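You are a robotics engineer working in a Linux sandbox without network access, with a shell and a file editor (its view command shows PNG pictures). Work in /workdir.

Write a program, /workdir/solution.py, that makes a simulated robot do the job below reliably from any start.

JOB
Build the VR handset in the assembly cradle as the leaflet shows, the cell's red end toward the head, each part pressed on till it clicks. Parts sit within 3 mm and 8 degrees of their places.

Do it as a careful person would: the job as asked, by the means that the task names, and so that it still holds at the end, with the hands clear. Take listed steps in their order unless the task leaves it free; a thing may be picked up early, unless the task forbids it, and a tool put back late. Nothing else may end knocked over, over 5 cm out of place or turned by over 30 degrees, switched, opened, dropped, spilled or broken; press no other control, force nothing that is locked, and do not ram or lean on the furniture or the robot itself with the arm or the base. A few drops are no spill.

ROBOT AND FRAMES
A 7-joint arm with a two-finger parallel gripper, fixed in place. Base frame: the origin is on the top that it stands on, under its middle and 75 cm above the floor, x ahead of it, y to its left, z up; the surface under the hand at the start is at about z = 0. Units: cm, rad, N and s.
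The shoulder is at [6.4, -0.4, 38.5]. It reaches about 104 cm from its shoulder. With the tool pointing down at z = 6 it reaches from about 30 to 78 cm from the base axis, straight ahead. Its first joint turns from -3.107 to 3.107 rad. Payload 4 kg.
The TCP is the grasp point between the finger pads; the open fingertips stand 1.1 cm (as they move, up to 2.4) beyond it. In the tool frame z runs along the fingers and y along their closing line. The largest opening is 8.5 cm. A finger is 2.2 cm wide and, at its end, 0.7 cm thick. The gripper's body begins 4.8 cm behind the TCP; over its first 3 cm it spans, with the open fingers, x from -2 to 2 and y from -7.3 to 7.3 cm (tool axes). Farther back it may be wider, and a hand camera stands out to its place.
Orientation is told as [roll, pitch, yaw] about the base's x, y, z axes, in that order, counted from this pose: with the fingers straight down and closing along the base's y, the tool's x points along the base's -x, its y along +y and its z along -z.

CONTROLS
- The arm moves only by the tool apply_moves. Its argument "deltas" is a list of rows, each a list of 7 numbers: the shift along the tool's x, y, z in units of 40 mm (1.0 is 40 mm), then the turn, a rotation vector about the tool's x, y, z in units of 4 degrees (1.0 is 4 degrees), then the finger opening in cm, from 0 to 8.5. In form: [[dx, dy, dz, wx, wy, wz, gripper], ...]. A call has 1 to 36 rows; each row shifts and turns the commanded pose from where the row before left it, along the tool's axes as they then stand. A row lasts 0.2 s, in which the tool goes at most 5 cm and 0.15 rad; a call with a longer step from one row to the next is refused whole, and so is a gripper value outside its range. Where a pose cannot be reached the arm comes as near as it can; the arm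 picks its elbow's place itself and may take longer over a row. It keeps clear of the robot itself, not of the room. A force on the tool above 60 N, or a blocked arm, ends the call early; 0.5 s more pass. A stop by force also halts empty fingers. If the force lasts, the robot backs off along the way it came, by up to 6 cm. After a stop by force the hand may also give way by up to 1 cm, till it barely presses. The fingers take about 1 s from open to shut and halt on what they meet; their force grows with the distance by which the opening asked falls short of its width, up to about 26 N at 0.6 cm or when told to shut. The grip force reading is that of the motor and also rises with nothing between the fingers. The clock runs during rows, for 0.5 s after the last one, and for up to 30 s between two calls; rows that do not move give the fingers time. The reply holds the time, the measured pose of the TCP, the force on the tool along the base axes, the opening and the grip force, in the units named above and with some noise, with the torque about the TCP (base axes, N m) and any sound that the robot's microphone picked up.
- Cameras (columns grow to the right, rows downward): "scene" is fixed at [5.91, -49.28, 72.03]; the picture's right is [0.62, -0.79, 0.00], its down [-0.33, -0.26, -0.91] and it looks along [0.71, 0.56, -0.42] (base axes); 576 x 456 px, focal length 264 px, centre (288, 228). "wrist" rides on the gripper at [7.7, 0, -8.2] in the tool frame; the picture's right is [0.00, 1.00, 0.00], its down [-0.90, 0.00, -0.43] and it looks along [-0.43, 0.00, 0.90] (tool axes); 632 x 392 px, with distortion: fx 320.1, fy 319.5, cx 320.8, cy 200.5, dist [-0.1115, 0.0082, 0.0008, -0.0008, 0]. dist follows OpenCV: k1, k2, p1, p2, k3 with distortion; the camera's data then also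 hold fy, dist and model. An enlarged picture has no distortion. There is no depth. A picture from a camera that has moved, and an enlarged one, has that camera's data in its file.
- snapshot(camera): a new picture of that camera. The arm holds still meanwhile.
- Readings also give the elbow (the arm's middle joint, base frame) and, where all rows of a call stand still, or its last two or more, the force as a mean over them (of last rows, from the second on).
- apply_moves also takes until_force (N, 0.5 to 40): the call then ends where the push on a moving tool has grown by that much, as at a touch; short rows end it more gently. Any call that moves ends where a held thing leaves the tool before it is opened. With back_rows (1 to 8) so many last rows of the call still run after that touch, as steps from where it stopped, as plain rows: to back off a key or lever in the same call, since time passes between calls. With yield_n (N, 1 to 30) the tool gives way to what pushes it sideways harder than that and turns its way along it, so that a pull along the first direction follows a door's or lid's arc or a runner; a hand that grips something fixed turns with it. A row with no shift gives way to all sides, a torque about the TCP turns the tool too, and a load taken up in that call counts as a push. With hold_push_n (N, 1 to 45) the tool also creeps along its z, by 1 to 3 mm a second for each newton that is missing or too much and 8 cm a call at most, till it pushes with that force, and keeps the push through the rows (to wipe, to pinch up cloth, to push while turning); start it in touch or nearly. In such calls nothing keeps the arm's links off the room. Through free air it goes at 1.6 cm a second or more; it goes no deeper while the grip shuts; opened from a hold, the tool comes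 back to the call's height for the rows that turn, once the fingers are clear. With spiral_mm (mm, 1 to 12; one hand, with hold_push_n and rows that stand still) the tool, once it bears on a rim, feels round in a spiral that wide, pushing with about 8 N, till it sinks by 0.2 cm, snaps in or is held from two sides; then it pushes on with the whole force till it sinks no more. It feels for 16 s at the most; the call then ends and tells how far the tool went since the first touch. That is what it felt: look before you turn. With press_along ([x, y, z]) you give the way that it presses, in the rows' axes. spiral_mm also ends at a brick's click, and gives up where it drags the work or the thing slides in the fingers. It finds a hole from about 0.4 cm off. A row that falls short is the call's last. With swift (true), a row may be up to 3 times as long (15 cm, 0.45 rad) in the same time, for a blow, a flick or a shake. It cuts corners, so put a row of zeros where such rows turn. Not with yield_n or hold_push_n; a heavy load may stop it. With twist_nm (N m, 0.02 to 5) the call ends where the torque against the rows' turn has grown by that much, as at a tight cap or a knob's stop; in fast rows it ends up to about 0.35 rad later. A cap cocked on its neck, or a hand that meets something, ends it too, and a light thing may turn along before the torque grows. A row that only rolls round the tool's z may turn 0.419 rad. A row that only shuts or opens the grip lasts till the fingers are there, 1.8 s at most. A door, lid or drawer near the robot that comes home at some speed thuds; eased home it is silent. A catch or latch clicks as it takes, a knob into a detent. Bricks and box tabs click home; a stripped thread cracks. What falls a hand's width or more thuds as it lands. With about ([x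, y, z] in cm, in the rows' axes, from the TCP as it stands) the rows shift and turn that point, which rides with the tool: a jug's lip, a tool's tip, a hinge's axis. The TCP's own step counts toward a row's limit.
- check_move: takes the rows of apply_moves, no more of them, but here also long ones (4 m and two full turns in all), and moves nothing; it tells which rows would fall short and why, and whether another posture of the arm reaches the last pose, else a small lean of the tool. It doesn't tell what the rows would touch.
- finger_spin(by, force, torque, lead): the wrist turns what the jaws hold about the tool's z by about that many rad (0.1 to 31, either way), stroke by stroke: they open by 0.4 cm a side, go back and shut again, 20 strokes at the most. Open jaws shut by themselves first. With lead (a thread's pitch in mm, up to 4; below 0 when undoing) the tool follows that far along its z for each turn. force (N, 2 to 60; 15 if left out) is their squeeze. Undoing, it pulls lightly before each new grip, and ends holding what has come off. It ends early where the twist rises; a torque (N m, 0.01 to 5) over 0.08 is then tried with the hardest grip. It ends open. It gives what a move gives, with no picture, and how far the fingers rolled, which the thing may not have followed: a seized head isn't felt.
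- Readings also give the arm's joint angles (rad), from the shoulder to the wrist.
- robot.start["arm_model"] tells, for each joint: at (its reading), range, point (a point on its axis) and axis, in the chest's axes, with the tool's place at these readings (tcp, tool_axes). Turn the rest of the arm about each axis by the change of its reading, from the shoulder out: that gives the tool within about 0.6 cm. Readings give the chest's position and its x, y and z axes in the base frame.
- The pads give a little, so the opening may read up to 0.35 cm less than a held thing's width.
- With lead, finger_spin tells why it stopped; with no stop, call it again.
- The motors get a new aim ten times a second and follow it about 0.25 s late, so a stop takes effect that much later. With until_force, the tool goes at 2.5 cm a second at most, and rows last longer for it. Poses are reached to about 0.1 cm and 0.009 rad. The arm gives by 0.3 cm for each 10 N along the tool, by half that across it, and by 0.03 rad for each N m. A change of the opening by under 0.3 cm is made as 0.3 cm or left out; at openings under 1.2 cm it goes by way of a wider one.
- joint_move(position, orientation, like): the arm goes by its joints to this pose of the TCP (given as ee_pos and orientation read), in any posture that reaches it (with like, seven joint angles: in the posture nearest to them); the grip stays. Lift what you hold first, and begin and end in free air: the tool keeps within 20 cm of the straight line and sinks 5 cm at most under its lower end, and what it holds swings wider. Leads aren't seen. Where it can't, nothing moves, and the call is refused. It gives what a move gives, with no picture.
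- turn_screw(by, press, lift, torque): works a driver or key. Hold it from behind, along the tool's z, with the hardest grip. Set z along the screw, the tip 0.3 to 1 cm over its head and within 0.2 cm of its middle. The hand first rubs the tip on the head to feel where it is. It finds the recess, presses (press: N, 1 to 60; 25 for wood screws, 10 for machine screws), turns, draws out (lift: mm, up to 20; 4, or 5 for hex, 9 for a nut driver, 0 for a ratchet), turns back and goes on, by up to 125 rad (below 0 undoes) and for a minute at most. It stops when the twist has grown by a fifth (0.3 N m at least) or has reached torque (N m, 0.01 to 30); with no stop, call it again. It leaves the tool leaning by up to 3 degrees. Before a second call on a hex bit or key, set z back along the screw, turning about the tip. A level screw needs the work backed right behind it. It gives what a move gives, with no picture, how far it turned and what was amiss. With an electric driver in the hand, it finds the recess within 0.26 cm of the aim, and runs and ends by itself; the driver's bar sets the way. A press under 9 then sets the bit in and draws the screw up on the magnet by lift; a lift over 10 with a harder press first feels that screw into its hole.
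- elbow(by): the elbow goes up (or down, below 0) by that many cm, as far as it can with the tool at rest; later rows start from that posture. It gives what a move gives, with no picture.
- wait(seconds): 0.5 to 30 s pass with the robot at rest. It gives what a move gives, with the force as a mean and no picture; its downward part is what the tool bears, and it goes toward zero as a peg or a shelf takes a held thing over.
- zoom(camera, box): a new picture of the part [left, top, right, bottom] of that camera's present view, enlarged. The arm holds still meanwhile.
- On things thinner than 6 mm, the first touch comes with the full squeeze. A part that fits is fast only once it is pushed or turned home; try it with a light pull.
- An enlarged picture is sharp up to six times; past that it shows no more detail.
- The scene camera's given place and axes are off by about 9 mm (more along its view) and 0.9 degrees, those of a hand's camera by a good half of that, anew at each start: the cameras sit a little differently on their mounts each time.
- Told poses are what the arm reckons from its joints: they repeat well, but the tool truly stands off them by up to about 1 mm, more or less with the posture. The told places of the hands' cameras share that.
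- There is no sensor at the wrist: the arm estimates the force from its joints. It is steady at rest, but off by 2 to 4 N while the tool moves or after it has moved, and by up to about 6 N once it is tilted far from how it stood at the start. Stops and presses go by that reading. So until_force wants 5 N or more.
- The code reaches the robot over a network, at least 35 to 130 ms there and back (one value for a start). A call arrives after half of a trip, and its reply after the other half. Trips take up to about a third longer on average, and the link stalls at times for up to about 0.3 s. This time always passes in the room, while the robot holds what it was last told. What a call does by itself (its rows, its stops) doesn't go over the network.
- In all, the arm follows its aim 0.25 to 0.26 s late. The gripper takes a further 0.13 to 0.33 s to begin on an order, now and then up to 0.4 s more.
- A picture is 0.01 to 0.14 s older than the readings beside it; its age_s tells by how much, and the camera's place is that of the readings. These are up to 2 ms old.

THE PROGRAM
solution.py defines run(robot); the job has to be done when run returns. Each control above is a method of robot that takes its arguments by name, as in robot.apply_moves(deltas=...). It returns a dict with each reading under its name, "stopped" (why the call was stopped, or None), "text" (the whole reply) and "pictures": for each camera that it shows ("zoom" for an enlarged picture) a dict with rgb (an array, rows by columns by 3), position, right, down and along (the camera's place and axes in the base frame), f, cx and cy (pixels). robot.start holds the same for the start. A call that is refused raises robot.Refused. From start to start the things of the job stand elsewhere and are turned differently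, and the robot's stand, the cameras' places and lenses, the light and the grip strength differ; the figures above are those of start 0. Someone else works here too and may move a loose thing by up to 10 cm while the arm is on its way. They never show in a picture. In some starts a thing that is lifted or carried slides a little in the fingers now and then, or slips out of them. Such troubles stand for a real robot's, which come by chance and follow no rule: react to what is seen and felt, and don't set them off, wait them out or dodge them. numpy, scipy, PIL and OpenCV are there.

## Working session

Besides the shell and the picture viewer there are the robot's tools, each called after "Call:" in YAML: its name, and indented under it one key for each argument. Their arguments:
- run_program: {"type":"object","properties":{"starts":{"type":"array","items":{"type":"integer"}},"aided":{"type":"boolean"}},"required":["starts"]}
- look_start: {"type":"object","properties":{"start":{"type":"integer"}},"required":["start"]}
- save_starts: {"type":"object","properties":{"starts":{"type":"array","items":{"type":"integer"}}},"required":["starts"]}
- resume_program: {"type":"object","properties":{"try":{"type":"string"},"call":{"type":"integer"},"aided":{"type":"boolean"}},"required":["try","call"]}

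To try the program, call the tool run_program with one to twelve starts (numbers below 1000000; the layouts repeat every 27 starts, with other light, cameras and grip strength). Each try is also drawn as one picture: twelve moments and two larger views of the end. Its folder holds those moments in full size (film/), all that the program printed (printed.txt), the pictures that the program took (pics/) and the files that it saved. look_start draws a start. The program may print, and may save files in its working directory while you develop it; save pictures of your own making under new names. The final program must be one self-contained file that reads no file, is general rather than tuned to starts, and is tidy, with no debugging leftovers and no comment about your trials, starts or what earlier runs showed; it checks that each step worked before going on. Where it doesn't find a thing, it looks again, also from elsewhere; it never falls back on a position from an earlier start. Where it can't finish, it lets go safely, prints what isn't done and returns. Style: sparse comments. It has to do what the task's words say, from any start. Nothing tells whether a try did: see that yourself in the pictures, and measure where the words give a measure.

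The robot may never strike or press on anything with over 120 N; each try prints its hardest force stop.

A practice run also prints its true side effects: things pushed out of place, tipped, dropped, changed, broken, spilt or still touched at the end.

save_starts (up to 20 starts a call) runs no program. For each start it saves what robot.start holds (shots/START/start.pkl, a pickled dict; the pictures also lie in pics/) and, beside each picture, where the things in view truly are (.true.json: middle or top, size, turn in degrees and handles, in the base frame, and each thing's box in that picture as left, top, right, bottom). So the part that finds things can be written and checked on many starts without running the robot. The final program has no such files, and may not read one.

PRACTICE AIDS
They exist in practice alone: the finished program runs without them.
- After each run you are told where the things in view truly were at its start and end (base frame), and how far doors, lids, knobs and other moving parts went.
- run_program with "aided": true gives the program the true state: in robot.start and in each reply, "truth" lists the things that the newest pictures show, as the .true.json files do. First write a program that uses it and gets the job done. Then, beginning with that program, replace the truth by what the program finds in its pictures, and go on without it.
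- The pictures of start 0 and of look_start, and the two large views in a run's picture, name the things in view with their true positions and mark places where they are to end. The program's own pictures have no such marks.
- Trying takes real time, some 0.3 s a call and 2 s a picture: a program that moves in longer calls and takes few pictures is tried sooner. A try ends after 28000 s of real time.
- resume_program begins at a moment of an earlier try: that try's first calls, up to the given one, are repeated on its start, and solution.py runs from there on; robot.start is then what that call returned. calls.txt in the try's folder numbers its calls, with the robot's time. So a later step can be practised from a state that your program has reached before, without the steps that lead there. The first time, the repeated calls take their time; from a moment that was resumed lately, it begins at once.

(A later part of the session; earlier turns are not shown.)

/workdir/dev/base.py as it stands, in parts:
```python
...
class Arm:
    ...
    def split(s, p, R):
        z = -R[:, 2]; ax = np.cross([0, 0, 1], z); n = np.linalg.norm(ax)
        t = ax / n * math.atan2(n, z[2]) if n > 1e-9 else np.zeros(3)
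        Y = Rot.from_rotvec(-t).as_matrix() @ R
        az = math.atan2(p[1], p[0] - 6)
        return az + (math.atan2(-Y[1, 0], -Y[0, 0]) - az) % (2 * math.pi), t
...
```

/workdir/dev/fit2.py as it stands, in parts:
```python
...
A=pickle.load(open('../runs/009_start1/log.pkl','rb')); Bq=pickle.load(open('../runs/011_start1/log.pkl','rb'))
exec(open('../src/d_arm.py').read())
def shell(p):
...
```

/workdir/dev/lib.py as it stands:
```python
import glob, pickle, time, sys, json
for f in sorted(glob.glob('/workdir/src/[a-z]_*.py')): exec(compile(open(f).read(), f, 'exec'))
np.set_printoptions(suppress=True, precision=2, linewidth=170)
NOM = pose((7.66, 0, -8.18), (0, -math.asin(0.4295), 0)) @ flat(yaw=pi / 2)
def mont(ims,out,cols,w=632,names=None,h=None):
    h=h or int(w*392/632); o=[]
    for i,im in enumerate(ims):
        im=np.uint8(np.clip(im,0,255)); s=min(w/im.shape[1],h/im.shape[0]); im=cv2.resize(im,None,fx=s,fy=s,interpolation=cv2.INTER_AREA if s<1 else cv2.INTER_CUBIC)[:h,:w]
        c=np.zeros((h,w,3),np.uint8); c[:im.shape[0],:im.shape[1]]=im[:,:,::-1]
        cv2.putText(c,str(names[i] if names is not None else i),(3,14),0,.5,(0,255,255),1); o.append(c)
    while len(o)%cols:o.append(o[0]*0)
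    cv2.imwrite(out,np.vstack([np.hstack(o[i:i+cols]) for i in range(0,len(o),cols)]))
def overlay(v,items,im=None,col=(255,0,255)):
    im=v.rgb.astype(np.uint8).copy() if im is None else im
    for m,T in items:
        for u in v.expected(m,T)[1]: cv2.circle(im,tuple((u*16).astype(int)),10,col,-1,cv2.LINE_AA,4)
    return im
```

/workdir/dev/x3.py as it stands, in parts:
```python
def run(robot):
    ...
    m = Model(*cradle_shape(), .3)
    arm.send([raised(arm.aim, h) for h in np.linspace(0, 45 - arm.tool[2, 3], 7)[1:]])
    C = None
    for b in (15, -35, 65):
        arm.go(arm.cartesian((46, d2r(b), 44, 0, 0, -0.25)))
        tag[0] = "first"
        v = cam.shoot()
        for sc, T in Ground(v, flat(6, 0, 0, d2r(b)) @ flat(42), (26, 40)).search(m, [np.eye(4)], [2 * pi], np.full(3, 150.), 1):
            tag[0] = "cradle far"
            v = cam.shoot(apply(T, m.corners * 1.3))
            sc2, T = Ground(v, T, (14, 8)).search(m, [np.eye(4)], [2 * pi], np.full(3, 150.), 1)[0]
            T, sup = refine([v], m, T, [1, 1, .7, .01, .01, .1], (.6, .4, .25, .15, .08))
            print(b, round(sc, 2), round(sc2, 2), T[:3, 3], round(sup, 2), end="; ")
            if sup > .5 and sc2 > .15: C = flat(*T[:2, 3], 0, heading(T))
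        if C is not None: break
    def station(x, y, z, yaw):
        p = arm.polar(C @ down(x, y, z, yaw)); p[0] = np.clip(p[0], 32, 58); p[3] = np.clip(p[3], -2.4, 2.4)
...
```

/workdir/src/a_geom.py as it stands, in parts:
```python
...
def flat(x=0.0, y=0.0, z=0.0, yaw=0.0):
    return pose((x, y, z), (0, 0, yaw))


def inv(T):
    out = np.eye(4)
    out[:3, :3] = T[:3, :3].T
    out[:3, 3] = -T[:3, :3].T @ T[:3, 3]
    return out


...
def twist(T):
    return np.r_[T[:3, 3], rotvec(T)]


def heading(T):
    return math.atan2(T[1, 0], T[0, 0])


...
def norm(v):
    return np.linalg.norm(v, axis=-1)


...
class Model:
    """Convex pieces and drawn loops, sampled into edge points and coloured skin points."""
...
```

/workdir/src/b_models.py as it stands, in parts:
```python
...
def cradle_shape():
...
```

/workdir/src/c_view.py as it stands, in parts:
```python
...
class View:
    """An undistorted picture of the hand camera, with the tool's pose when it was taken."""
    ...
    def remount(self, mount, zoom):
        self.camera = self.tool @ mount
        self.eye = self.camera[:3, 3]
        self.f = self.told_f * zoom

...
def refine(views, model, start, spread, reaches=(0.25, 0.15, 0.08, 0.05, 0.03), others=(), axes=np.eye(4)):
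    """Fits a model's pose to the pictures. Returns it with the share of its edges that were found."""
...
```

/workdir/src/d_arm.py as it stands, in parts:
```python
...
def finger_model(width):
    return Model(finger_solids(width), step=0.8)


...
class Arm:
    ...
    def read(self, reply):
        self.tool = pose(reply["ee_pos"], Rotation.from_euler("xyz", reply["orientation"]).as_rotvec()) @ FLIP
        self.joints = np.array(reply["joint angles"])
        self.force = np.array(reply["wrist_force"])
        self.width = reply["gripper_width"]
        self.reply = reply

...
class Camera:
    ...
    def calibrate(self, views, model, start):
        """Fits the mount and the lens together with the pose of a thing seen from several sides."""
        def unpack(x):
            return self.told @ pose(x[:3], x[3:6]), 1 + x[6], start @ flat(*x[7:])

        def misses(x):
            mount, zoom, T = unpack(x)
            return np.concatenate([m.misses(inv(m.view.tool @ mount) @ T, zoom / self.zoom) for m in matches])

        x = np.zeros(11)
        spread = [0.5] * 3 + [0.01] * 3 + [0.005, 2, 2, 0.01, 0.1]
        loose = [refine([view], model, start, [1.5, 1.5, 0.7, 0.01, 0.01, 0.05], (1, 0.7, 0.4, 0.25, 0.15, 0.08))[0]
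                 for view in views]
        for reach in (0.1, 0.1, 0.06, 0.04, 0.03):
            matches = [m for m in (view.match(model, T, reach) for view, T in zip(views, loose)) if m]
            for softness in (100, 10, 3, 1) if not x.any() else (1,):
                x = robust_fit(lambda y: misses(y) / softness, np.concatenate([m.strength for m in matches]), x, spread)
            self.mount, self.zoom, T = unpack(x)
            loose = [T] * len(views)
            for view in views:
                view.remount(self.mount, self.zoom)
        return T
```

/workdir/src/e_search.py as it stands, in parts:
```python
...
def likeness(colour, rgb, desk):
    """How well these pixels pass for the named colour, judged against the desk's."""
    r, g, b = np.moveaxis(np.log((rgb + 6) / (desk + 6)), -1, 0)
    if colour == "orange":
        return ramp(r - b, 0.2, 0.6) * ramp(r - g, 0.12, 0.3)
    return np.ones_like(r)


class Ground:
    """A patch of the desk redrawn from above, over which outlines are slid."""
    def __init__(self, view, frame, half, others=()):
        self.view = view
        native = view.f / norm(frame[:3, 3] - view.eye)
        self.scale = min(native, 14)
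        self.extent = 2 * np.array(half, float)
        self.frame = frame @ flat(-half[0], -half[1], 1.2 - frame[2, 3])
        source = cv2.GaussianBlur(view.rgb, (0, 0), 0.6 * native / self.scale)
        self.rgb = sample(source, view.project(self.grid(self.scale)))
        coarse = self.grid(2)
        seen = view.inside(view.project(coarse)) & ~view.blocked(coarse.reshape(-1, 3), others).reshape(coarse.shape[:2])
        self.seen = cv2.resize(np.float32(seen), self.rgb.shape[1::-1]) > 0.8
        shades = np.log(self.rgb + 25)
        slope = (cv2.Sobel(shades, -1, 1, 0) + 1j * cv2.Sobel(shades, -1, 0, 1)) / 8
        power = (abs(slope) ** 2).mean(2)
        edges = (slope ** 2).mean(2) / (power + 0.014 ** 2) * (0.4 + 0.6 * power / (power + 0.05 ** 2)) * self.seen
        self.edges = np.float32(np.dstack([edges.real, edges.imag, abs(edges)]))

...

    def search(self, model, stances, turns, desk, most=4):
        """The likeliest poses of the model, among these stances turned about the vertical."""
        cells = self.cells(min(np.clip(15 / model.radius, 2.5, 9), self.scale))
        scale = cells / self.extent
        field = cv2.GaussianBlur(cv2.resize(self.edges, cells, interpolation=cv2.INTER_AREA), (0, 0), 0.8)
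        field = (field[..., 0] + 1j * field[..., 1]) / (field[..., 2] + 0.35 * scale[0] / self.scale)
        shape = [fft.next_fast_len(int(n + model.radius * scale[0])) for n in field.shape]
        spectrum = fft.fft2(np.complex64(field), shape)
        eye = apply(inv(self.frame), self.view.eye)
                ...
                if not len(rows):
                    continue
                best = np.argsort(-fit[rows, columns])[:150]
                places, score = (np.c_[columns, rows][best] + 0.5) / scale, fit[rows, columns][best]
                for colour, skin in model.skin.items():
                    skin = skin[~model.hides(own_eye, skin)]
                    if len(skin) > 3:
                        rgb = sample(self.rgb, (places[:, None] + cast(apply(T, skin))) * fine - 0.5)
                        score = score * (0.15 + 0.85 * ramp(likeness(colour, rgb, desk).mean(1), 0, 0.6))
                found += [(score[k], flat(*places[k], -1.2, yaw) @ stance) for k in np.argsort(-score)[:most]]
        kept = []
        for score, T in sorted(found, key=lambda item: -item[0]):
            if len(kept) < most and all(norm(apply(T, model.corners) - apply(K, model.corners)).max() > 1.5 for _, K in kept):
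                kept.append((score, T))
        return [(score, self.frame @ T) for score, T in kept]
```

Call:
run_program:
  starts: [41,42,43,44,45,46,47,48,49,50,51,52]
  aided: true

```text
start 41: the program ran to its end; ended at 34 s after 26 calls; force stops 0; side effects: none; picture: runs/018_start41/film.png
truly, at the start (base frame, cm): lower shell middle [48.9, -46.3, 1.0], turned 155.0 degrees; circuit board middle [18.8, -21.2, 2.1], turned -117.0 degrees; stick module middle [37.1, -20.7, 1.2], turned 135.0 degrees; square key middle [29.0, 12.2, 1.0], turned 100.0 degrees; square key middle [30.4, -1.9, 1.0], turned -104.0 degrees; face plate middle [17.6, -18.2, 0.9], turned -11.0 degrees; thumb cap middle [32.5, -6.5, 0.8], turned 153.0 degrees; battery cell middle [36.0, -12.2, 1.0], turned 158.0 degrees; battery cover middle [57.9, -33.9, 0.8], turned 126.0 degrees; parts rest middle [23.3, -7.1, 0.8], turned -45.0 degrees
truly, at the end (base frame, cm): lower shell middle [48.9, -46.3, 1.0], turned 155.0 degrees; circuit board middle [18.8, -21.2, 2.1], turned -117.0 degrees; stick module middle [37.1, -20.7, 1.2], turned 135.0 degrees; square key middle [29.0, 12.2, 1.0], turned 100.0 degrees; square key middle [30.4, -1.9, 1.0], turned -104.0 degrees; face plate middle [17.6, -18.2, 0.9], turned -11.0 degrees; thumb cap middle [32.5, -6.5, 0.8], turned 153.0 degrees; battery cell middle [36.0, -12.2, 1.0], turned 158.0 degrees; battery cover middle [57.9, -33.9, 0.8], turned 126.0 degrees; parts rest middle [23.3, -7.1, 0.8], turned -45.0 degrees; leaflet middle [64.9, -18.0, 14.2], turned -51.0 degrees
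15 0.2 0.37 [ 44.88  -18.422  -0.166] 0.77; [-0.307  0.74   0.213  2.08  -0.415  0.358 -2.   ]

start 42: the program ran to its end; ended at 32 s after 26 calls; force stops 0; side effects: none; picture: runs/018_start42/film.png
truly, at the start (base frame, cm): lower shell middle [71.1, 0.9, 1.0], turned 88.0 degrees; circuit board middle [34.7, 16.1, 1.2], turned 145.0 degrees; square key middle [37.4, 2.9, 1.0], turned 24.0 degrees; face plate middle [30.7, 25.7, 0.9], turned 124.0 degrees; thumb cap middle [55.6, 25.1, 0.8], turned -140.0 degrees; battery cell middle [43.2, 4.6, 0.7], turned -63.0 degrees; battery cover middle [71.6, 19.1, 0.8], turned 155.0 degrees; blue binder middle [86.5, 18.5, 9.2], turned 0.0 degrees; leaflet middle [62.0, 35.9, 14.2], turned 0.0 degrees; green binder middle [90.9, 18.5, 9.2], turned 0.0 degrees
truly, at the end (base frame, cm): lower shell middle [71.1, 0.9, 1.0], turned 88.0 degrees; circuit board middle [34.7, 16.1, 1.2], turned 145.0 degrees; stick module middle [26.2, 19.1, 1.2], turned -2.0 degrees; square key middle [37.4, 2.9, 1.0], turned 24.0 degrees; face plate middle [30.7, 25.7, 0.9], turned 124.0 degrees; thumb cap middle [55.6, 25.1, 0.8], turned -140.0 degrees; battery cell middle [43.2, 4.6, 0.7], turned -63.0 degrees; battery cover middle [71.6, 19.1, 0.8], turned 155.0 degrees; parts rest middle [21.5, 11.5, 0.8], turned 0.0 degrees; leaflet middle [62.0, 35.9, 14.2], turned 0.0 degrees
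15 0.28 0.38 [44.692 18.042  0.251] 0.53; [ 0.443  0.735  0.026  2.082 -0.068  0.328 -2.328]

start 43: the program ran to its end; ended at 31 s after 26 calls; force stops 0; side effects: none; picture: runs/018_start43/film.png
truly, at the start (base frame, cm): lower shell middle [67.2, 19.9, 1.0], turned -148.0 degrees; circuit board middle [33.3, 28.7, 1.1], turned 63.0 degrees; stick module middle [37.5, 38.2, 1.2], turned -27.0 degrees; square key middle [37.7, 20.1, 1.0], turned 16.0 degrees; square key middle [13.6, 30.3, 1.0], turned 63.0 degrees; face plate middle [33.6, 4.3, 0.9], turned 98.0 degrees; thumb cap middle [27.0, 31.9, 0.8], turned 96.0 degrees; battery cell middle [44.7, 17.1, 0.7], turned -105.0 degrees; battery cover middle [67.4, 33.3, 0.8], turned -14.0 degrees; leaflet middle [62.3, 46.4, 14.2], turned 0.0 degrees; parts rest middle [21.5, 21.5, 0.8], turned 0.0 degrees
truly, at the end (base frame, cm): lower shell middle [67.2, 19.9, 1.0], turned -148.0 degrees; circuit board middle [33.3, 28.7, 1.1], turned 63.0 degrees; stick module middle [37.5, 38.2, 1.2], turned -27.0 degrees; square key middle [37.7, 20.1, 1.0], turned 16.0 degrees; square key middle [13.6, 30.3, 1.0], turned 63.0 degrees; face plate middle [33.6, 4.3, 0.9], turned 98.0 degrees; thumb cap middle [27.0, 31.9, 0.8], turned 96.0 degrees; battery cell middle [44.7, 17.1, 0.7], turned -105.0 degrees; battery cover middle [67.4, 33.3, 0.8], turned -14.0 degrees; parts rest middle [21.5, 21.5, 0.8], turned 0.0 degrees; leaflet middle [62.3, 46.4, 14.2], turned 0.0 degrees
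15 0.39 0.52 [44.758 28.688  0.572] 0.72; [ 0.895  0.81   0.36   1.904 -0.538  0.522 -1.915]

start 44: the program ran to its end; ended at 31 s after 26 calls; force stops 0; side effects: none; picture: runs/018_start44/film.png
truly, at the start (base frame, cm): lower shell middle [67.9, 4.6, 1.0], turned 173.0 degrees; circuit board middle [27.4, 22.7, 0.7], turned -155.0 degrees; stick module middle [38.2, 16.6, 1.2], turned -24.0 degrees; square key middle [21.1, 35.4, 1.0], turned 119.0 degrees; square key middle [14.9, 23.0, 1.0], turned -76.0 degrees; face plate middle [53.2, 11.1, 0.9], turned -108.0 degrees; thumb cap middle [47.0, 16.4, 0.8], turned 179.0 degrees; battery cell middle [39.6, -2.9, 0.7], turned -42.0 degrees; battery cover middle [66.9, 15.9, 0.8], turned 28.0 degrees; label printer plug middle [4.5, 56.5, 3.2], turned 180.0 degrees; ballpoint pen middle [23.6, 69.1, 6.4], turned -180.0 degrees; ballpoint pen middle [23.7, 71.5, 6.4], turned 180.0 degrees; pen pot middle [24.5, 70.0, 4.9], turned 180.0 degrees; charging tray plug middle [-6.5, 56.5, 3.2], turned 180.0 degrees; label printer cord middle [5.9, 66.1, 1.6]; parts rest middle [21.5, 16.5, 0.8], turned 0.0 degrees
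truly, at the end (base frame, cm): lower shell middle [67.9, 4.6, 1.0], turned 173.0 degrees; circuit board middle [27.4, 22.7, 0.7], turned -155.0 degrees; stick module middle [38.2, 16.6, 1.2], turned -24.0 degrees; square key middle [21.1, 35.4, 1.0], turned 119.0 degrees; face plate middle [53.2, 11.1, 0.9], turned -108.0 degrees; thumb cap middle [47.0, 16.4, 0.8], turned 179.0 degrees; battery cell middle [39.6, -2.9, 0.7], turned -42.0 degrees; battery cover middle [66.9, 15.9, 0.8], turned 28.0 degrees; parts rest middle [21.5, 16.5, 0.8], turned 0.0 degrees; leaflet middle [57.4, 41.2, 14.2], turned -1.0 degrees
15 0.36 0.51 [45.444 23.3   -0.703] 0.68; [ 0.93   0.827  0.572  1.995 -0.834  0.567 -1.628]

start 45: the program ran to its end; ended at 33 s after 26 calls; force stops 0; side effects: none; picture: runs/018_start45/film.png
truly, at the start (base frame, cm): lower shell middle [43.5, -24.2, 1.0], turned -105.0 degrees; circuit board middle [41.5, 6.1, 1.0], turned 92.0 degrees; square key middle [47.7, 13.1, 1.0], turned -7.0 degrees; face plate middle [28.5, -7.3, 0.9], turned -119.0 degrees; thumb cap middle [57.1, -31.4, 0.8], turned 178.0 degrees; battery cell middle [28.8, 15.8, 0.7], turned 14.0 degrees; battery cover middle [68.7, -28.9, 0.8], turned 57.0 degrees; leaflet middle [69.2, -3.2, 14.2], turned -44.0 degrees; parts rest middle [23.3, 7.1, 0.8], turned -45.0 degrees; blue binder middle [74.2, -33.9, 9.2], turned -45.0 degrees
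truly, at the end (base frame, cm): lower shell middle [43.5, -24.2, 1.0], turned -105.0 degrees; circuit board middle [41.5, 6.1, 1.0], turned 92.0 degrees; stick module middle [33.7, 5.3, 1.2], turned -158.0 degrees; square key middle [47.7, 13.1, 1.0], turned -7.0 degrees; face plate middle [28.5, -7.3, 0.9], turned -119.0 degrees; thumb cap middle [57.1, -31.4, 0.8], turned 178.0 degrees; battery cell middle [28.8, 15.8, 0.7], turned 14.0 degrees; battery cover middle [68.7, -28.9, 0.8], turned 57.0 degrees; parts rest middle [23.3, 7.1, 0.8], turned -45.0 degrees; leaflet middle [69.2, -3.2, 14.2], turned -44.0 degrees
15 0.23 0.46 [44.427 -4.136  0.662] 0.77; [-0.04   0.702  0.051  2.213 -0.127  0.229 -2.274]

start 46: the program ran to its end; ended at 31 s after 26 calls; force stops 0; side effects: none; picture: runs/018_start46/film.png
truly, at the start (base frame, cm): lower shell middle [55.9, 8.2, 1.0], turned -110.0 degrees; circuit board middle [23.4, 13.3, 0.7], turned -51.0 degrees; stick module middle [29.1, 30.0, 1.2], turned -19.0 degrees; square key middle [-3.4, 33.3, 1.0], turned 93.0 degrees; square key middle [22.0, 35.6, 1.0], turned -134.0 degrees; face plate middle [35.6, 4.8, 0.9], turned 145.0 degrees; thumb cap middle [50.3, 29.9, 0.8], turned 6.0 degrees; battery cell middle [32.1, 15.2, 0.7], turned -117.0 degrees; battery cover middle [49.4, 19.9, 0.8], turned -177.0 degrees; leaflet middle [50.9, 40.5, 14.2], turned 0.0 degrees; blue binder middle [76.5, 23.5, 9.2], turned 0.0 degrees; green binder middle [80.9, 23.5, 9.2], turned 0.0 degrees; orange binder middle [85.3, 23.5, 9.2], turned 0.0 degrees
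truly, at the end (base frame, cm): lower shell middle [55.9, 8.2, 1.0], turned -110.0 degrees; circuit board middle [23.4, 13.3, 0.7], turned -51.0 degrees; stick module middle [29.1, 30.0, 1.2], turned -19.0 degrees; square key middle [-3.4, 33.3, 1.0], turned 93.0 degrees; square key middle [22.0, 35.6, 1.0], turned -134.0 degrees; thumb cap middle [50.3, 29.9, 0.8], turned 6.0 degrees; battery cell middle [32.1, 15.2, 0.7], turned -117.0 degrees; battery cover middle [49.4, 19.9, 0.8], turned -177.0 degrees; parts rest middle [11.5, 16.5, 0.8], turned 0.0 degrees; leaflet middle [50.9, 40.5, 14.2], turned 0.0 degrees
15 0.43 0.49 [35.337 23.6    0.399] 0.72; [ 0.871  0.703  0.222  2.251 -0.621  0.243 -1.787]

start 47: the program ran to its end; ended at 29 s after 26 calls; force stops 0; side effects: none; picture: runs/018_start47/film.png
truly, at the start (base frame, cm): lower shell middle [65.0, 33.5, 1.0], turned 6.0 degrees; circuit board middle [34.0, 35.6, 0.7], turned -114.0 degrees; stick module middle [50.1, 18.8, 1.2], turned 9.0 degrees; square key middle [28.5, 38.5, 1.0], turned 9.0 degrees; square key middle [34.8, 13.0, 1.0], turned 116.0 degrees; face plate middle [48.1, 9.7, 0.9], turned -138.0 degrees; thumb cap middle [66.1, 23.3, 0.8], turned 39.0 degrees; battery cell middle [31.9, 31.5, 0.7], turned -36.0 degrees; battery cover middle [63.3, 10.2, 0.8], turned 142.0 degrees; leaflet middle [61.7, 45.9, 14.2], turned 1.0 degrees; parts rest middle [21.5, 26.4, 0.8], turned 37.0 degrees
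truly, at the end (base frame, cm): lower shell middle [65.0, 33.5, 1.0], turned 6.0 degrees; circuit board middle [34.0, 35.6, 0.7], turned -114.0 degrees; stick module middle [50.1, 18.8, 1.2], turned 9.0 degrees; square key middle [28.5, 38.5, 1.0], turned 9.0 degrees; face plate middle [48.1, 9.7, 0.9], turned -138.0 degrees; thumb cap middle [66.1, 23.3, 0.8], turned 39.0 degrees; battery cell middle [31.9, 31.5, 0.7], turned -36.0 degrees; battery cover middle [63.3, 10.2, 0.8], turned 142.0 degrees; parts rest middle [21.5, 26.4, 0.8], turned 37.0 degrees; leaflet middle [61.7, 45.9, 14.2], turned 1.0 degrees
15 0.24 0.5 [44.531 28.165  0.242] 0.76; [ 0.967  0.826  0.476  1.923 -0.688  0.559 -1.775]

start 48: the program ran to its end; ended at 31 s after 26 calls; force stops 0; side effects: none; picture: runs/018_start48/film.png
truly, at the start (base frame, cm): lower shell middle [69.6, 14.9, 1.0], turned 6.0 degrees; circuit board middle [53.8, 8.0, 0.7], turned 152.0 degrees; stick module middle [17.3, 20.5, 1.2], turned 2.0 degrees; square key middle [23.2, 31.8, 1.0], turned -150.0 degrees; square key middle [42.7, 4.4, 1.0], turned -29.0 degrees; face plate middle [45.8, 11.1, 0.9], turned 10.0 degrees; thumb cap middle [43.8, 29.1, 0.8], turned -20.0 degrees; battery cell middle [35.6, 4.1, 0.7], turned -37.0 degrees; battery cover middle [72.5, 28.2, 0.8], turned -72.0 degrees; leaflet middle [67.0, 40.8, 14.2], turned 0.0 degrees; parts rest middle [26.5, 16.5, 0.8], turned 0.0 degrees; blue binder middle [91.5, 23.5, 9.2], turned 0.0 degrees
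truly, at the end (base frame, cm): lower shell middle [69.6, 14.9, 1.0], turned 6.0 degrees; circuit board middle [53.8, 8.0, 0.7], turned 152.0 degrees; stick module middle [17.3, 20.5, 1.2], turned 2.0 degrees; square key middle [23.2, 31.8, 1.0], turned -150.0 degrees; face plate middle [45.8, 11.1, 0.9], turned 10.0 degrees; thumb cap middle [43.8, 29.1, 0.8], turned -20.0 degrees; battery cell middle [35.6, 4.1, 0.7], turned -37.0 degrees; battery cover middle [72.5, 28.2, 0.8], turned -72.0 degrees; parts rest middle [26.5, 16.5, 0.8], turned 0.0 degrees; leaflet middle [67.0, 40.8, 14.2], turned 0.0 degrees
15 0.42 0.52 [49.989 23.407 -0.31 ] 0.58; [ 0.506  0.806  0.024  1.84  -0.033  0.496 -2.37 ]

start 49: the program ran to its end; ended at 33 s after 26 calls; force stops 0; side effects: none; picture: runs/018_start49/film.png
truly, at the start (base frame, cm): lower shell middle [71.0, 0.2, 1.0], turned -127.0 degrees; circuit board middle [47.7, 19.5, 1.3], turned -53.0 degrees; stick module middle [10.5, 29.7, 1.2], turned 104.0 degrees; square key middle [31.6, 14.6, 1.0], turned 12.0 degrees; square key middle [31.8, 26.6, 1.0], turned 174.0 degrees; face plate middle [56.2, 7.4, 0.9], turned -38.0 degrees; thumb cap middle [40.0, 8.1, 0.8], turned -41.0 degrees; battery cell middle [36.9, 5.9, 0.7], turned -179.0 degrees; battery cover middle [67.7, 15.0, 0.8], turned -107.0 degrees; leaflet middle [54.6, 36.3, 14.2], turned -5.0 degrees; parts rest middle [30.0, -1.5, 0.8], turned 1.0 degrees; blue binder middle [86.5, 18.5, 9.2], turned 0.0 degrees; green binder middle [90.9, 18.5, 9.2], turned 0.0 degrees
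truly, at the end (base frame, cm): lower shell middle [71.0, 0.2, 1.0], turned -127.0 degrees; circuit board middle [47.7, 19.5, 1.3], turned -53.0 degrees; stick module middle [10.5, 29.7, 1.2], turned 104.0 degrees; square key middle [31.6, 14.6, 1.0], turned 12.0 degrees; square key middle [31.8, 26.6, 1.0], turned 174.0 degrees; face plate middle [56.2, 7.4, 0.9], turned -38.0 degrees; thumb cap middle [40.0, 8.1, 0.8], turned -41.0 degrees; battery cell middle [36.9, 5.9, 0.7], turned -179.0 degrees; battery cover middle [67.7, 15.0, 0.8], turned -107.0 degrees; parts rest middle [30.0, -1.5, 0.8], turned 1.0 degrees; leaflet middle [54.6, 36.3, 14.2], turned -5.0 degrees
15 0.41 0.54 [45.012 18.203  1.125] 0.56; [ 0.541  0.738  0.152  2.072 -0.293  0.353 -2.121]

start 50: the program ran to its end; ended at 32 s after 26 calls; force stops 0; side effects: none; picture: runs/018_start50/film.png
truly, at the start (base frame, cm): lower shell middle [60.4, 3.8, 1.0], turned -13.0 degrees; circuit board middle [39.3, 27.6, 1.0], turned -2.0 degrees; stick module middle [36.7, 12.0, 1.2], turned -65.0 degrees; square key middle [51.4, 13.9, 1.0], turned 163.0 degrees; square key middle [48.8, 10.1, 1.0], turned 124.0 degrees; face plate middle [69.9, 19.8, 0.9], turned -178.0 degrees; thumb cap middle [58.3, 17.6, 0.8], turned -125.0 degrees; battery cell middle [18.3, 25.6, 0.7], turned 41.0 degrees; battery cover middle [78.7, 23.5, 0.8], turned 87.0 degrees
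truly, at the end (base frame, cm): lower shell middle [60.4, 3.8, 1.0], turned -13.0 degrees; circuit board middle [39.3, 27.6, 1.0], turned -2.0 degrees; stick module middle [36.7, 12.0, 1.2], turned -65.0 degrees; square key middle [51.4, 13.9, 1.0], turned 163.0 degrees; square key middle [48.8, 10.1, 1.0], turned 124.0 degrees; face plate middle [69.9, 19.8, 0.9], turned -178.0 degrees; thumb cap middle [58.3, 17.6, 0.8], turned -125.0 degrees; battery cell middle [18.3, 25.6, 0.7], turned 41.0 degrees; battery cover middle [78.7, 23.5, 0.8], turned 87.0 degrees; parts rest middle [26.5, 16.5, 0.8], turned 0.0 degrees; leaflet middle [64.5, 41.1, 14.2], turned 2.0 degrees
15 0.41 0.51 [49.749 22.941  0.141] 0.5; [ 0.691  0.815  0.305  1.862 -0.436  0.529 -2.009]

start 51: the program ran to its end; ended at 29 s after 26 calls; force stops 0; side effects: none; picture: runs/018_start51/film.png
truly, at the start (base frame, cm): lower shell middle [63.2, 9.4, 1.0], turned 14.0 degrees; circuit board middle [55.3, 24.9, 1.8], turned 126.0 degrees; stick module middle [37.0, 38.5, 1.2], turned -44.0 degrees; square key middle [44.1, 9.5, 1.0], turned -28.0 degrees; square key middle [39.2, 24.1, 1.0], turned 175.0 degrees; face plate middle [46.6, 19.0, 0.9], turned 9.0 degrees; thumb cap middle [74.7, 10.5, 0.8], turned 4.0 degrees; battery cell middle [25.7, 39.1, 0.7], turned 143.0 degrees; battery cover middle [66.6, 21.5, 0.8], turned 19.0 degrees; leaflet middle [64.1, 42.9, 14.2], turned -4.0 degrees; parts rest middle [26.5, 21.5, 0.8], turned 0.0 degrees
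truly, at the end (base frame, cm): lower shell middle [63.2, 9.4, 1.0], turned 14.0 degrees; circuit board middle [55.3, 24.9, 1.8], turned 126.0 degrees; stick module middle [37.0, 38.5, 1.2], turned -44.0 degrees; square key middle [44.1, 9.5, 1.0], turned -28.0 degrees; square key middle [39.2, 24.1, 1.0], turned 175.0 degrees; face plate middle [46.6, 19.0, 0.9], turned 9.0 degrees; battery cell middle [25.7, 39.1, 0.7], turned 143.0 degrees; battery cover middle [66.6, 21.5, 0.8], turned 19.0 degrees; parts rest middle [26.5, 21.5, 0.8], turned 0.0 degrees; leaflet middle [64.1, 42.9, 14.2], turned -4.0 degrees
15 0.29 0.48 [50.488 27.687 -0.032] 0.73; [ 0.534  0.836 -0.045  1.749  0.068  0.552 -2.456]

start 52: the program ran to its end; ended at 40 s after 32 calls; force stops 0; side effects: none; picture: runs/018_start52/film.png
truly, at the start (base frame, cm): lower shell middle [59.9, 26.6, 1.0], turned 104.0 degrees; circuit board middle [34.0, 17.5, 2.1], turned -95.0 degrees; stick module middle [41.8, 22.5, 1.2], turned 97.0 degrees; square key middle [16.6, 32.1, 1.0], turned 12.0 degrees; square key middle [35.5, 36.4, 1.0], turned 147.0 degrees; face plate middle [32.5, 17.1, 0.9], turned 159.0 degrees; battery cell middle [30.0, 4.2, 0.7], turned 112.0 degrees; battery cover middle [47.1, 6.3, 0.8], turned 45.0 degrees; leaflet middle [45.3, 45.5, 14.2], turned 2.0 degrees; ballpoint pen middle [18.7, 74.1, 6.4], turned -180.0 degrees; label printer plug middle [-0.5, 61.5, 3.2], turned 180.0 degrees; ballpoint pen middle [18.7, 76.5, 6.4], turned 180.0 degrees; pen pot middle [19.5, 75.0, 4.9], turned 180.0 degrees; parts rest middle [16.5, 21.5, 0.8], turned 0.0 degrees; charging tray plug middle [-11.5, 61.5, 3.2], turned 180.0 degrees;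 printer lid middle [6.5, 84.9, 8.3], turned to -0.0 degrees (shut 0.0, open 105.0)
truly, at the end (base frame, cm): lower shell middle [59.9, 26.6, 1.0], turned 104.0 degrees; circuit board middle [34.0, 17.5, 2.1], turned -95.0 degrees; stick module middle [41.8, 22.5, 1.2], turned 97.0 degrees; square key middle [16.6, 32.1, 1.0], turned 12.0 degrees; square key middle [35.5, 36.4, 1.0], turned 147.0 degrees; face plate middle [32.5, 17.1, 0.9], turned 159.0 degrees; thumb cap middle [52.1, 18.2, 0.8], turned -3.0 degrees; battery cell middle [30.0, 4.2, 0.7], turned 112.0 degrees; battery cover middle [47.1, 6.3, 0.8], turned 45.0 degrees; leaflet middle [45.3, 45.5, 14.2], turned 2.0 degrees; parts rest middle [16.5, 21.5, 0.8], turned 0.0 degrees
truly, parts that move: printer lid turns from 0 (shut) to 105 (open) degrees: -0 at the start, -0 to -0 on the way, -0 at the end
15 0.36 0.48 [40.289 28.452  0.896] 0.47; -35 0.03 0.04 [ 62.398 -14.554  -0.557] 0.1; 65 0.19 0.51 [40.363 29.075  0.522] 0.71; [ 1.016  0.785  0.414  2.014 -0.661  0.476 -1.784]
```

Call:
run_program:
  starts: [53]
  aided: true

```text
start 53: the program ran to its end; ended at 32 s after 26 calls; force stops 0; side effects: none; picture: runs/019_start53/film.png
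truly, at the start (base frame, cm): lower shell middle [65.7, -3.6, 1.0], turned 133.0 degrees; circuit board middle [14.9, 27.5, 0.7], turned 84.0 degrees; stick module middle [32.7, 27.1, 1.2], turned -160.0 degrees; square key middle [36.1, 21.7, 1.0], turned 55.0 degrees; square key middle [47.3, 10.9, 1.0], turned 88.0 degrees; face plate middle [72.4, 17.1, 0.9], turned 34.0 degrees; thumb cap middle [25.9, 18.2, 0.8], turned 42.0 degrees; battery cell middle [43.0, 17.2, 1.3], turned -135.0 degrees; battery cover middle [81.2, -0.5, 0.8], turned -121.0 degrees; parts rest middle [26.5, 11.5, 0.8], turned 0.0 degrees; leaflet middle [62.0, 37.2, 14.2], turned 0.0 degrees; label printer plug middle [9.5, 51.5, 3.2], turned 180.0 degrees; ballpoint pen middle [28.6, 64.1, 6.4], turned -180.0 degrees
truly, at the end (base frame, cm): lower shell middle [65.7, -3.6, 1.0], turned 133.0 degrees; circuit board middle [14.9, 27.5, 0.7], turned 84.0 degrees; stick module middle [32.7, 27.1, 1.2], turned -160.0 degrees; square key middle [36.1, 21.7, 1.0], turned 55.0 degrees; square key middle [47.3, 10.9, 1.0], turned 88.0 degrees; face plate middle [72.4, 17.1, 0.9], turned 34.0 degrees; thumb cap middle [25.9, 18.2, 0.8], turned 42.0 degrees; battery cell middle [43.0, 17.2, 1.3], turned -135.0 degrees; battery cover middle [81.2, -0.5, 0.8], turned -121.0 degrees; parts rest middle [26.5, 11.5, 0.8], turned 0.0 degrees; leaflet middle [62.0, 37.2, 14.2], turned 0.0 degrees
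15 0.24 0.47 [49.295 19.031  0.685] 0.65; [ 0.778  0.838  0.557  1.946 -0.794  0.586 -1.674]
```

```bash
cd /workdir
cat > dev/ds.py <<'EOF'
exec(open('/workdir/dev/lib.py').read())
import os
PATHS = {int(p.split('start')[1].split('/')[0]): p for p in sorted(glob.glob('/workdir/runs/01[5789]_start*/log.pkl'))}
SHORT = {"lower shell":"shell","circuit board":"board","stick module":"module","square key":"key","face plate":"plate","thumb cap":"cap","battery cell":"cell","battery cover":"cover","parts rest":"rest","leaflet":"leaflet","blue binder":"binders"}
class FakeCam(Camera):
    def __init__(self, told): self.told = told; self.mount = told; self.zoom = 1.0
def load(s, cal=True):
    LOG, C, told = pickle.load(open(PATHS[s], 'rb'))
    cam = FakeCam(told)
    views = []
    things = []
    for e in LOG:
        v = View(e['pic'], e['tool'], told); v.tag = e['tag']; v.blockers = [(finger_model(round(e['width'], 1)), e['tool'], .08)]
        views.append(v)
        for t in e['truth'] or []:
            if not any(t['name'] == u['name'] and norm(np.subtract(t['centre'], u['centre'])) < 1 for u in things): things.append(t)
    f = f'/workdir/dev/cache/cal{s}.pkl'
    if cal:
        if os.path.exists(f): cam.mount, cam.zoom, C = pickle.load(open(f, 'rb'))
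        else:
            C = cam.calibrate([v for v in views if v.tag in ('cal', 'patch 0 8')] + [v for v in views if v.tag == 'cradle far'][-1:], Model(*cradle_shape(), .3), C)
            os.makedirs('/workdir/dev/cache', exist_ok=True); pickle.dump((cam.mount, cam.zoom, C), open(f, 'wb'))
        for v in views: v.remount(cam.mount, cam.zoom)
    return views, C, cam, things
EOF
cat > dev/t3.py <<'EOF'
exec(open('/workdir/dev/ds.py').read())
m = Model(*cradle_shape(), .3)
for s in PATHS:
    t=time.time(); views, C, cam, things = load(s)
    sup = [refine([v], m, C, [1e-3]*6, (.05,))[1] for v in views if v.tag in ('cal','patch 0 8')]
    print(s, f'{time.time()-t:.1f}', C[:3,3], round(math.degrees(heading(C)),2), twist(inv(cam.told)@cam.mount)*[1,1,1,57,57,57], round(cam.zoom,4), np.round(sup,2))
print(things[0]); print(set(t['name'] for t in things))
EOF
python3 dev/t3.py
```

```text
27 0.3 [40.15 18.48  0.  ] -0.16 [-0.38 -0.2   0.87  0.01 -0.27  0.14] 0.9996 [0.56 0.68 0.58 0.68]
37 0.3 [ 44.84 -28.5    0.  ] 179.98 [-0.43 -0.73  0.3  -0.19  0.37  0.8 ] 0.9989 [0.54 0.58 0.6  0.65]
28 0.3 [50.25 13.57 -0.  ] 0.19 [ 0.18 -0.31  0.53 -0.16  0.66  0.42] 1.0099 [0.16 0.4  0.62 0.51]
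29 0.3 [40.18 23.52  0.  ] 0.13 [ 0.08  0.23  0.89  0.16  0.11 -0.04] 1.0004 [0.51 0.68 0.61 0.6 ]
30 0.3 [45.2  28.44  0.  ] 0.13 [-0.13  0.46  0.71  0.19  0.56 -0.42] 1.0021 [0.39 0.67 0.56 0.56]
31 0.4 [35.12 23.5   0.  ] 0.12 [-0.31  0.39 -0.23  0.4   0.64 -0.49] 1.0004 [0.56 0.67 0.62 0.73]
32 0.3 [50.17 18.49  0.  ] -0.07 [-0.03  0.01  0.27  0.08 -0.05 -0.26] 1.0048 [0.49 0.68 0.56 0.64]
33 0.4 [37.95  2.39 -0.  ] -45.11 [ 0.18 -0.35  0.28 -0.1   0.16  0.21] 1.002 [0.57 0.61 0.62 0.57]
34 0.4 [44.83 28.2   0.  ] -0.71 [ 0.26 -0.41  0.21 -0.44 -0.64  0.27] 1.006 [0.17 0.16 0.6  0.19]
35 0.4 [40.12 28.62 -0.  ] -0.15 [-0.03 -0.13 -0.91  0.22  0.36 -0.14] 1.0017 [0.46 0.5  0.64 0.46]
36 0.4 [45.89 22.78  0.  ] 0.91 [-0.18 -0.58  0.17 -0.14  0.32 -1.31] 1.0042 [0.29 0.14 0.72 0.32]
38 0.4 [ 41.48 -15.31   0.  ] -45.19 [-0.36  0.2   0.27  0.18  0.04 -0.46] 0.9993 [0.57 0.67 0.65 0.69]
39 0.4 [45.69 28.91 -0.  ] -0.71 [-0.3   0.14 -0.26 -0.05  0.38  0.35] 1.0084 [0.14 0.16 0.6  0.19]
40 0.3 [40.25 28.73  0.  ] -0.19 [-0.33 -0.35  0.77 -0.4  -0.32  0.09] 1.0022 [0.65 0.46 0.53 0.67]
41 0.3 [ 45.04 -18.86   0.  ] -44.95 [-0.01  0.1  -0.06 -0.09  0.37 -0.4 ] 0.9998 [0.66 0.71 0.68 0.75]
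42 0.4 [45.13 18.5  -0.  ] -0.42 [ 0.17 -0.58  0.36 -0.08 -0.55  0.55] 1.0005 [0.53 0.62 0.56 0.64]
43 0.3 [44.83 28.92 -0.  ] -0.15 [ 0.46  0.4   0.51  0.57 -0.77  0.31] 1.0074 [0.41 0.32 0.59 0.34]
44 0.4 [45.23 23.4   0.  ] 0.05 [-0.31  0.31 -0.89 -0.02  0.24  0.02] 0.9991 [0.61 0.71 0.66 0.74]
45 0.3 [44.5  -4.02  0.  ] -45.3 [ 0.54 -0.05  0.81  0.02 -0.71 -0.68] 0.994 [0.31 0.34 0.34 0.29]
46 0.3 [35.15 23.51  0.  ] -0.09 [-0.15  0.08  0.2   0.14  0.17 -0.55] 0.9993 [0.67 0.72 0.72 0.71]
47 0.3 [45.13 28.49  0.  ] 0.15 [-0.13 -0.09 -0.03  0.57  0.    0.27] 1.0006 [0.68 0.68 0.68 0.73]
48 0.3 [50.16 23.49  0.  ] -0.24 [-0.18 -0.23 -0.83 -0.18  0.19  0.14] 1.0035 [0.55 0.7  0.63 0.73]
49 0.3 [45.18 18.45  0.  ] 0.18 [-0.05 -0.35  0.84  0.14 -0.11 -0.42] 1.0058 [0.48 0.61 0.58 0.68]
50 0.3 [50.07 23.43 -0.  ] -0.72 [ 0.49 -0.37 -0.09 -0.16 -0.97  0.83] 1.0032 [0.54 0.64 0.62 0.57]
51 0.3 [50.14 28.5  -0.  ] -0.29 [-0.08 -0.04 -0.06 -0.16 -0.84 -0.11] 1.0055 [0.68 0.67 0.72 0.7 ]
52 0.4 [40.23 28.46  0.  ] -0.36 [-0.04 -0.45  0.59 -0.56  0.16  1.24] 1.0002 [0.34 0.68 0.54 0.69]
53 0.3 [49.49 19.14 -0.  ] -0.41 [ 0.24  0.55  0.28  0.94 -0.31 -0.25] 1.0113 [0.39 0.13 0.56 0.34]
{'name': 'lower shell', 'centre': [65.7, -3.6, 1.0], 'size': [15.1, 5.8, 2.0], 'yaw': 133.0, 'tilt': 0, 'foot_top_z': [0.0, 2.1]}
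{'leaflet', 'parts rest', 'stick module', 'thumb cap', 'blue binder', 'battery cover', 'face plate', 'circuit board', 'green binder', 'lower shell', 'battery cell', 'square key'}
```

```bash
cd /workdir && python3 - <<'EOF'
import re
p='src/d_arm.py'; s=open(p).read()
old=s[s.index("        loose = [refine([view], model, start"):s.index("        for reach in (0.1, 0.1, 0.06")]
s=s.replace(old,"        loose = [settle(view, model, start)[0] for view in views]\n")
open(p,'w').write(s)
open('src/e_search.py','a').write('''

def settle(view, model, guess):
    """The pose of a thing whose turn is known, but whose place may be some centimetres off."""
    ground = Ground(view, guess, (model.radius + 3, model.radius + 3))
    starts = [guess] + [T for z in (-0.9, 0, 0.9) for _, T in ground.search(model, [flat(z=z)], [0], 1)]
    fits = [refine([view], model, T, [1, 1, 0.8, 0.012, 0.012, 0.05], (0.5, 0.35, 0.25, 0.15, 0.1, 0.06)) for T in starts]
    return max(fits, key=lambda fit: fit[1])
''')
p='src/e_search.py'; s=open(p).read()
s=s.replace("def search(self, model, stances, turns, desk, most=4):","def search(self, model, stances, turns, most=4):").replace("likeness(colour, rgb, desk).mean(1)","likeness(colour, rgb, self.desk).mean(1)")
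s=s.replace("        shades = np.log(self.rgb + 25)\n","        self.desk = np.median(self.rgb[self.seen], axis=0) if self.seen.any() else np.full(3, 150.0)\n        shades = np.log(self.rgb + 25)\n")
open(p,'w').write(s)
EOF
rm -rf dev/cache; python3 dev/t3.py | head -27
```

```text
27 0.8 [40.15 18.48  0.  ] -0.16 [-0.38 -0.2   0.87  0.01 -0.27  0.14] 0.9996 [0.56 0.68 0.58 0.68]
37 0.8 [ 44.84 -28.5    0.  ] 179.98 [-0.43 -0.73  0.3  -0.19  0.37  0.8 ] 0.9988 [0.54 0.58 0.6  0.66]
28 0.8 [50.19 13.49 -0.  ] -0.58 [ 0.41 -0.41  0.82 -0.38  0.42  1.23] 1.0052 [0.6  0.71 0.61 0.54]
29 0.7 [40.18 23.52  0.  ] 0.12 [ 0.08  0.23  0.89  0.15  0.11 -0.04] 1.0004 [0.51 0.67 0.61 0.59]
30 0.7 [45.19 28.42  0.  ] -0.12 [-0.1   0.38  0.61  0.02  0.5  -0.21] 1.0059 [0.51 0.7  0.61 0.7 ]
31 0.7 [35.12 23.5   0.  ] 0.12 [-0.31  0.39 -0.23  0.4   0.64 -0.49] 1.0004 [0.56 0.67 0.62 0.73]
32 0.8 [50.17 18.49  0.  ] -0.07 [-0.03  0.01  0.27  0.08 -0.05 -0.26] 1.0047 [0.49 0.68 0.56 0.64]
33 0.9 [37.95  2.39 -0.  ] -45.11 [ 0.18 -0.35  0.28 -0.1   0.16  0.21] 1.002 [0.56 0.61 0.62 0.57]
34 0.9 [45.2  28.51 -0.  ] -0.01 [-0.32 -0.39  0.01  0.2  -0.23 -0.32] 1.0069 [0.55 0.64 0.57 0.69]
35 0.9 [40.21 28.5   0.  ] -0.0 [ 0.01 -0.26 -0.91  0.19  0.46 -0.26] 1.0003 [0.61 0.68 0.65 0.7 ]
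36 0.9 [45.17 23.51  0.  ] -0.2 [-0.29  0.36  0.66  0.14 -0.49 -0.39] 0.9978 [0.57 0.73 0.69 0.72]
38 0.8 [ 41.48 -15.31   0.  ] -45.15 [-0.35  0.19  0.3   0.16  0.   -0.5 ] 0.9978 [0.57 0.68 0.64 0.69]
39 0.8 [45.17 28.46 -0.  ] -0.1 [ 0.43  0.38  0.04 -0.23  0.03 -0.33] 1.0032 [0.59 0.67 0.62 0.73]
40 0.9 [40.2  28.64  0.  ] 0.11 [-0.34 -0.48  0.8  -0.51 -0.18 -0.18] 0.9986 [0.62 0.32 0.62 0.68]
41 0.8 [ 45.04 -18.86   0.  ] -44.95 [-0.01  0.1  -0.06 -0.09  0.37 -0.4 ] 0.9998 [0.66 0.71 0.68 0.75]
42 0.8 [45.14 18.51 -0.  ] -0.36 [ 0.16 -0.58  0.33 -0.06 -0.53  0.48] 1.0018 [0.52 0.64 0.56 0.64]
43 0.8 [45.22 28.49  0.  ] 0.15 [ 0.53 -0.12  0.4   0.34 -0.21  0.14] 1.0014 [0.6  0.7  0.69 0.7 ]
44 0.8 [45.23 23.4   0.  ] 0.05 [-0.31  0.31 -0.89 -0.02  0.24  0.02] 0.9991 [0.61 0.71 0.66 0.74]
45 0.9 [44.98 -4.68 -0.  ] -44.89 [ 0.23 -0.13  0.66  0.13  0.36 -1.04] 0.9998 [0.59 0.54 0.65 0.62]
46 0.8 [35.15 23.51  0.  ] -0.09 [-0.15  0.08  0.2   0.14  0.17 -0.55] 0.9993 [0.67 0.72 0.72 0.71]
47 0.8 [45.13 28.49  0.  ] 0.15 [-0.13 -0.09 -0.03  0.56  0.    0.27] 1.0006 [0.68 0.68 0.68 0.73]
48 0.8 [50.16 23.49  0.  ] -0.24 [-0.18 -0.23 -0.83 -0.18  0.19  0.14] 1.0035 [0.56 0.7  0.63 0.73]
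49 0.9 [45.18 18.45  0.  ] 0.19 [-0.06 -0.35  0.82  0.15 -0.11 -0.43] 1.0063 [0.48 0.63 0.57 0.67]
50 0.9 [50.07 23.43 -0.  ] -0.73 [ 0.49 -0.37 -0.09 -0.16 -0.97  0.84] 1.0032 [0.54 0.64 0.61 0.56]
51 0.8 [50.14 28.5  -0.  ] -0.29 [-0.08 -0.04 -0.06 -0.16 -0.84 -0.11] 1.0055 [0.68 0.67 0.72 0.7 ]
52 0.8 [40.24 28.46  0.  ] -0.11 [-0.1  -0.52  0.54 -0.71  0.26  1.01] 1.0033 [0.49 0.68 0.57 0.69]
53 0.8 [50.18 18.48 -0.  ] 0.31 [ 0.28 -0.46  0.11  0.46  0.62 -0.75] 1.0064 [0.69 0.7  0.65 0.73]
```

```bash
cd /workdir && cat > dev/t4.py <<'EOF'
exec(open('/workdir/dev/ds.py').read())
s=int(sys.argv[1]); views, C, cam, things = load(s)
mont([v.rgb for v in views][:12], 'view/a.png', 3, 632, [v.tag for v in views])
EOF
rm -f view/a.png; python3 dev/t4.py 42
```

```text
(no output)
```

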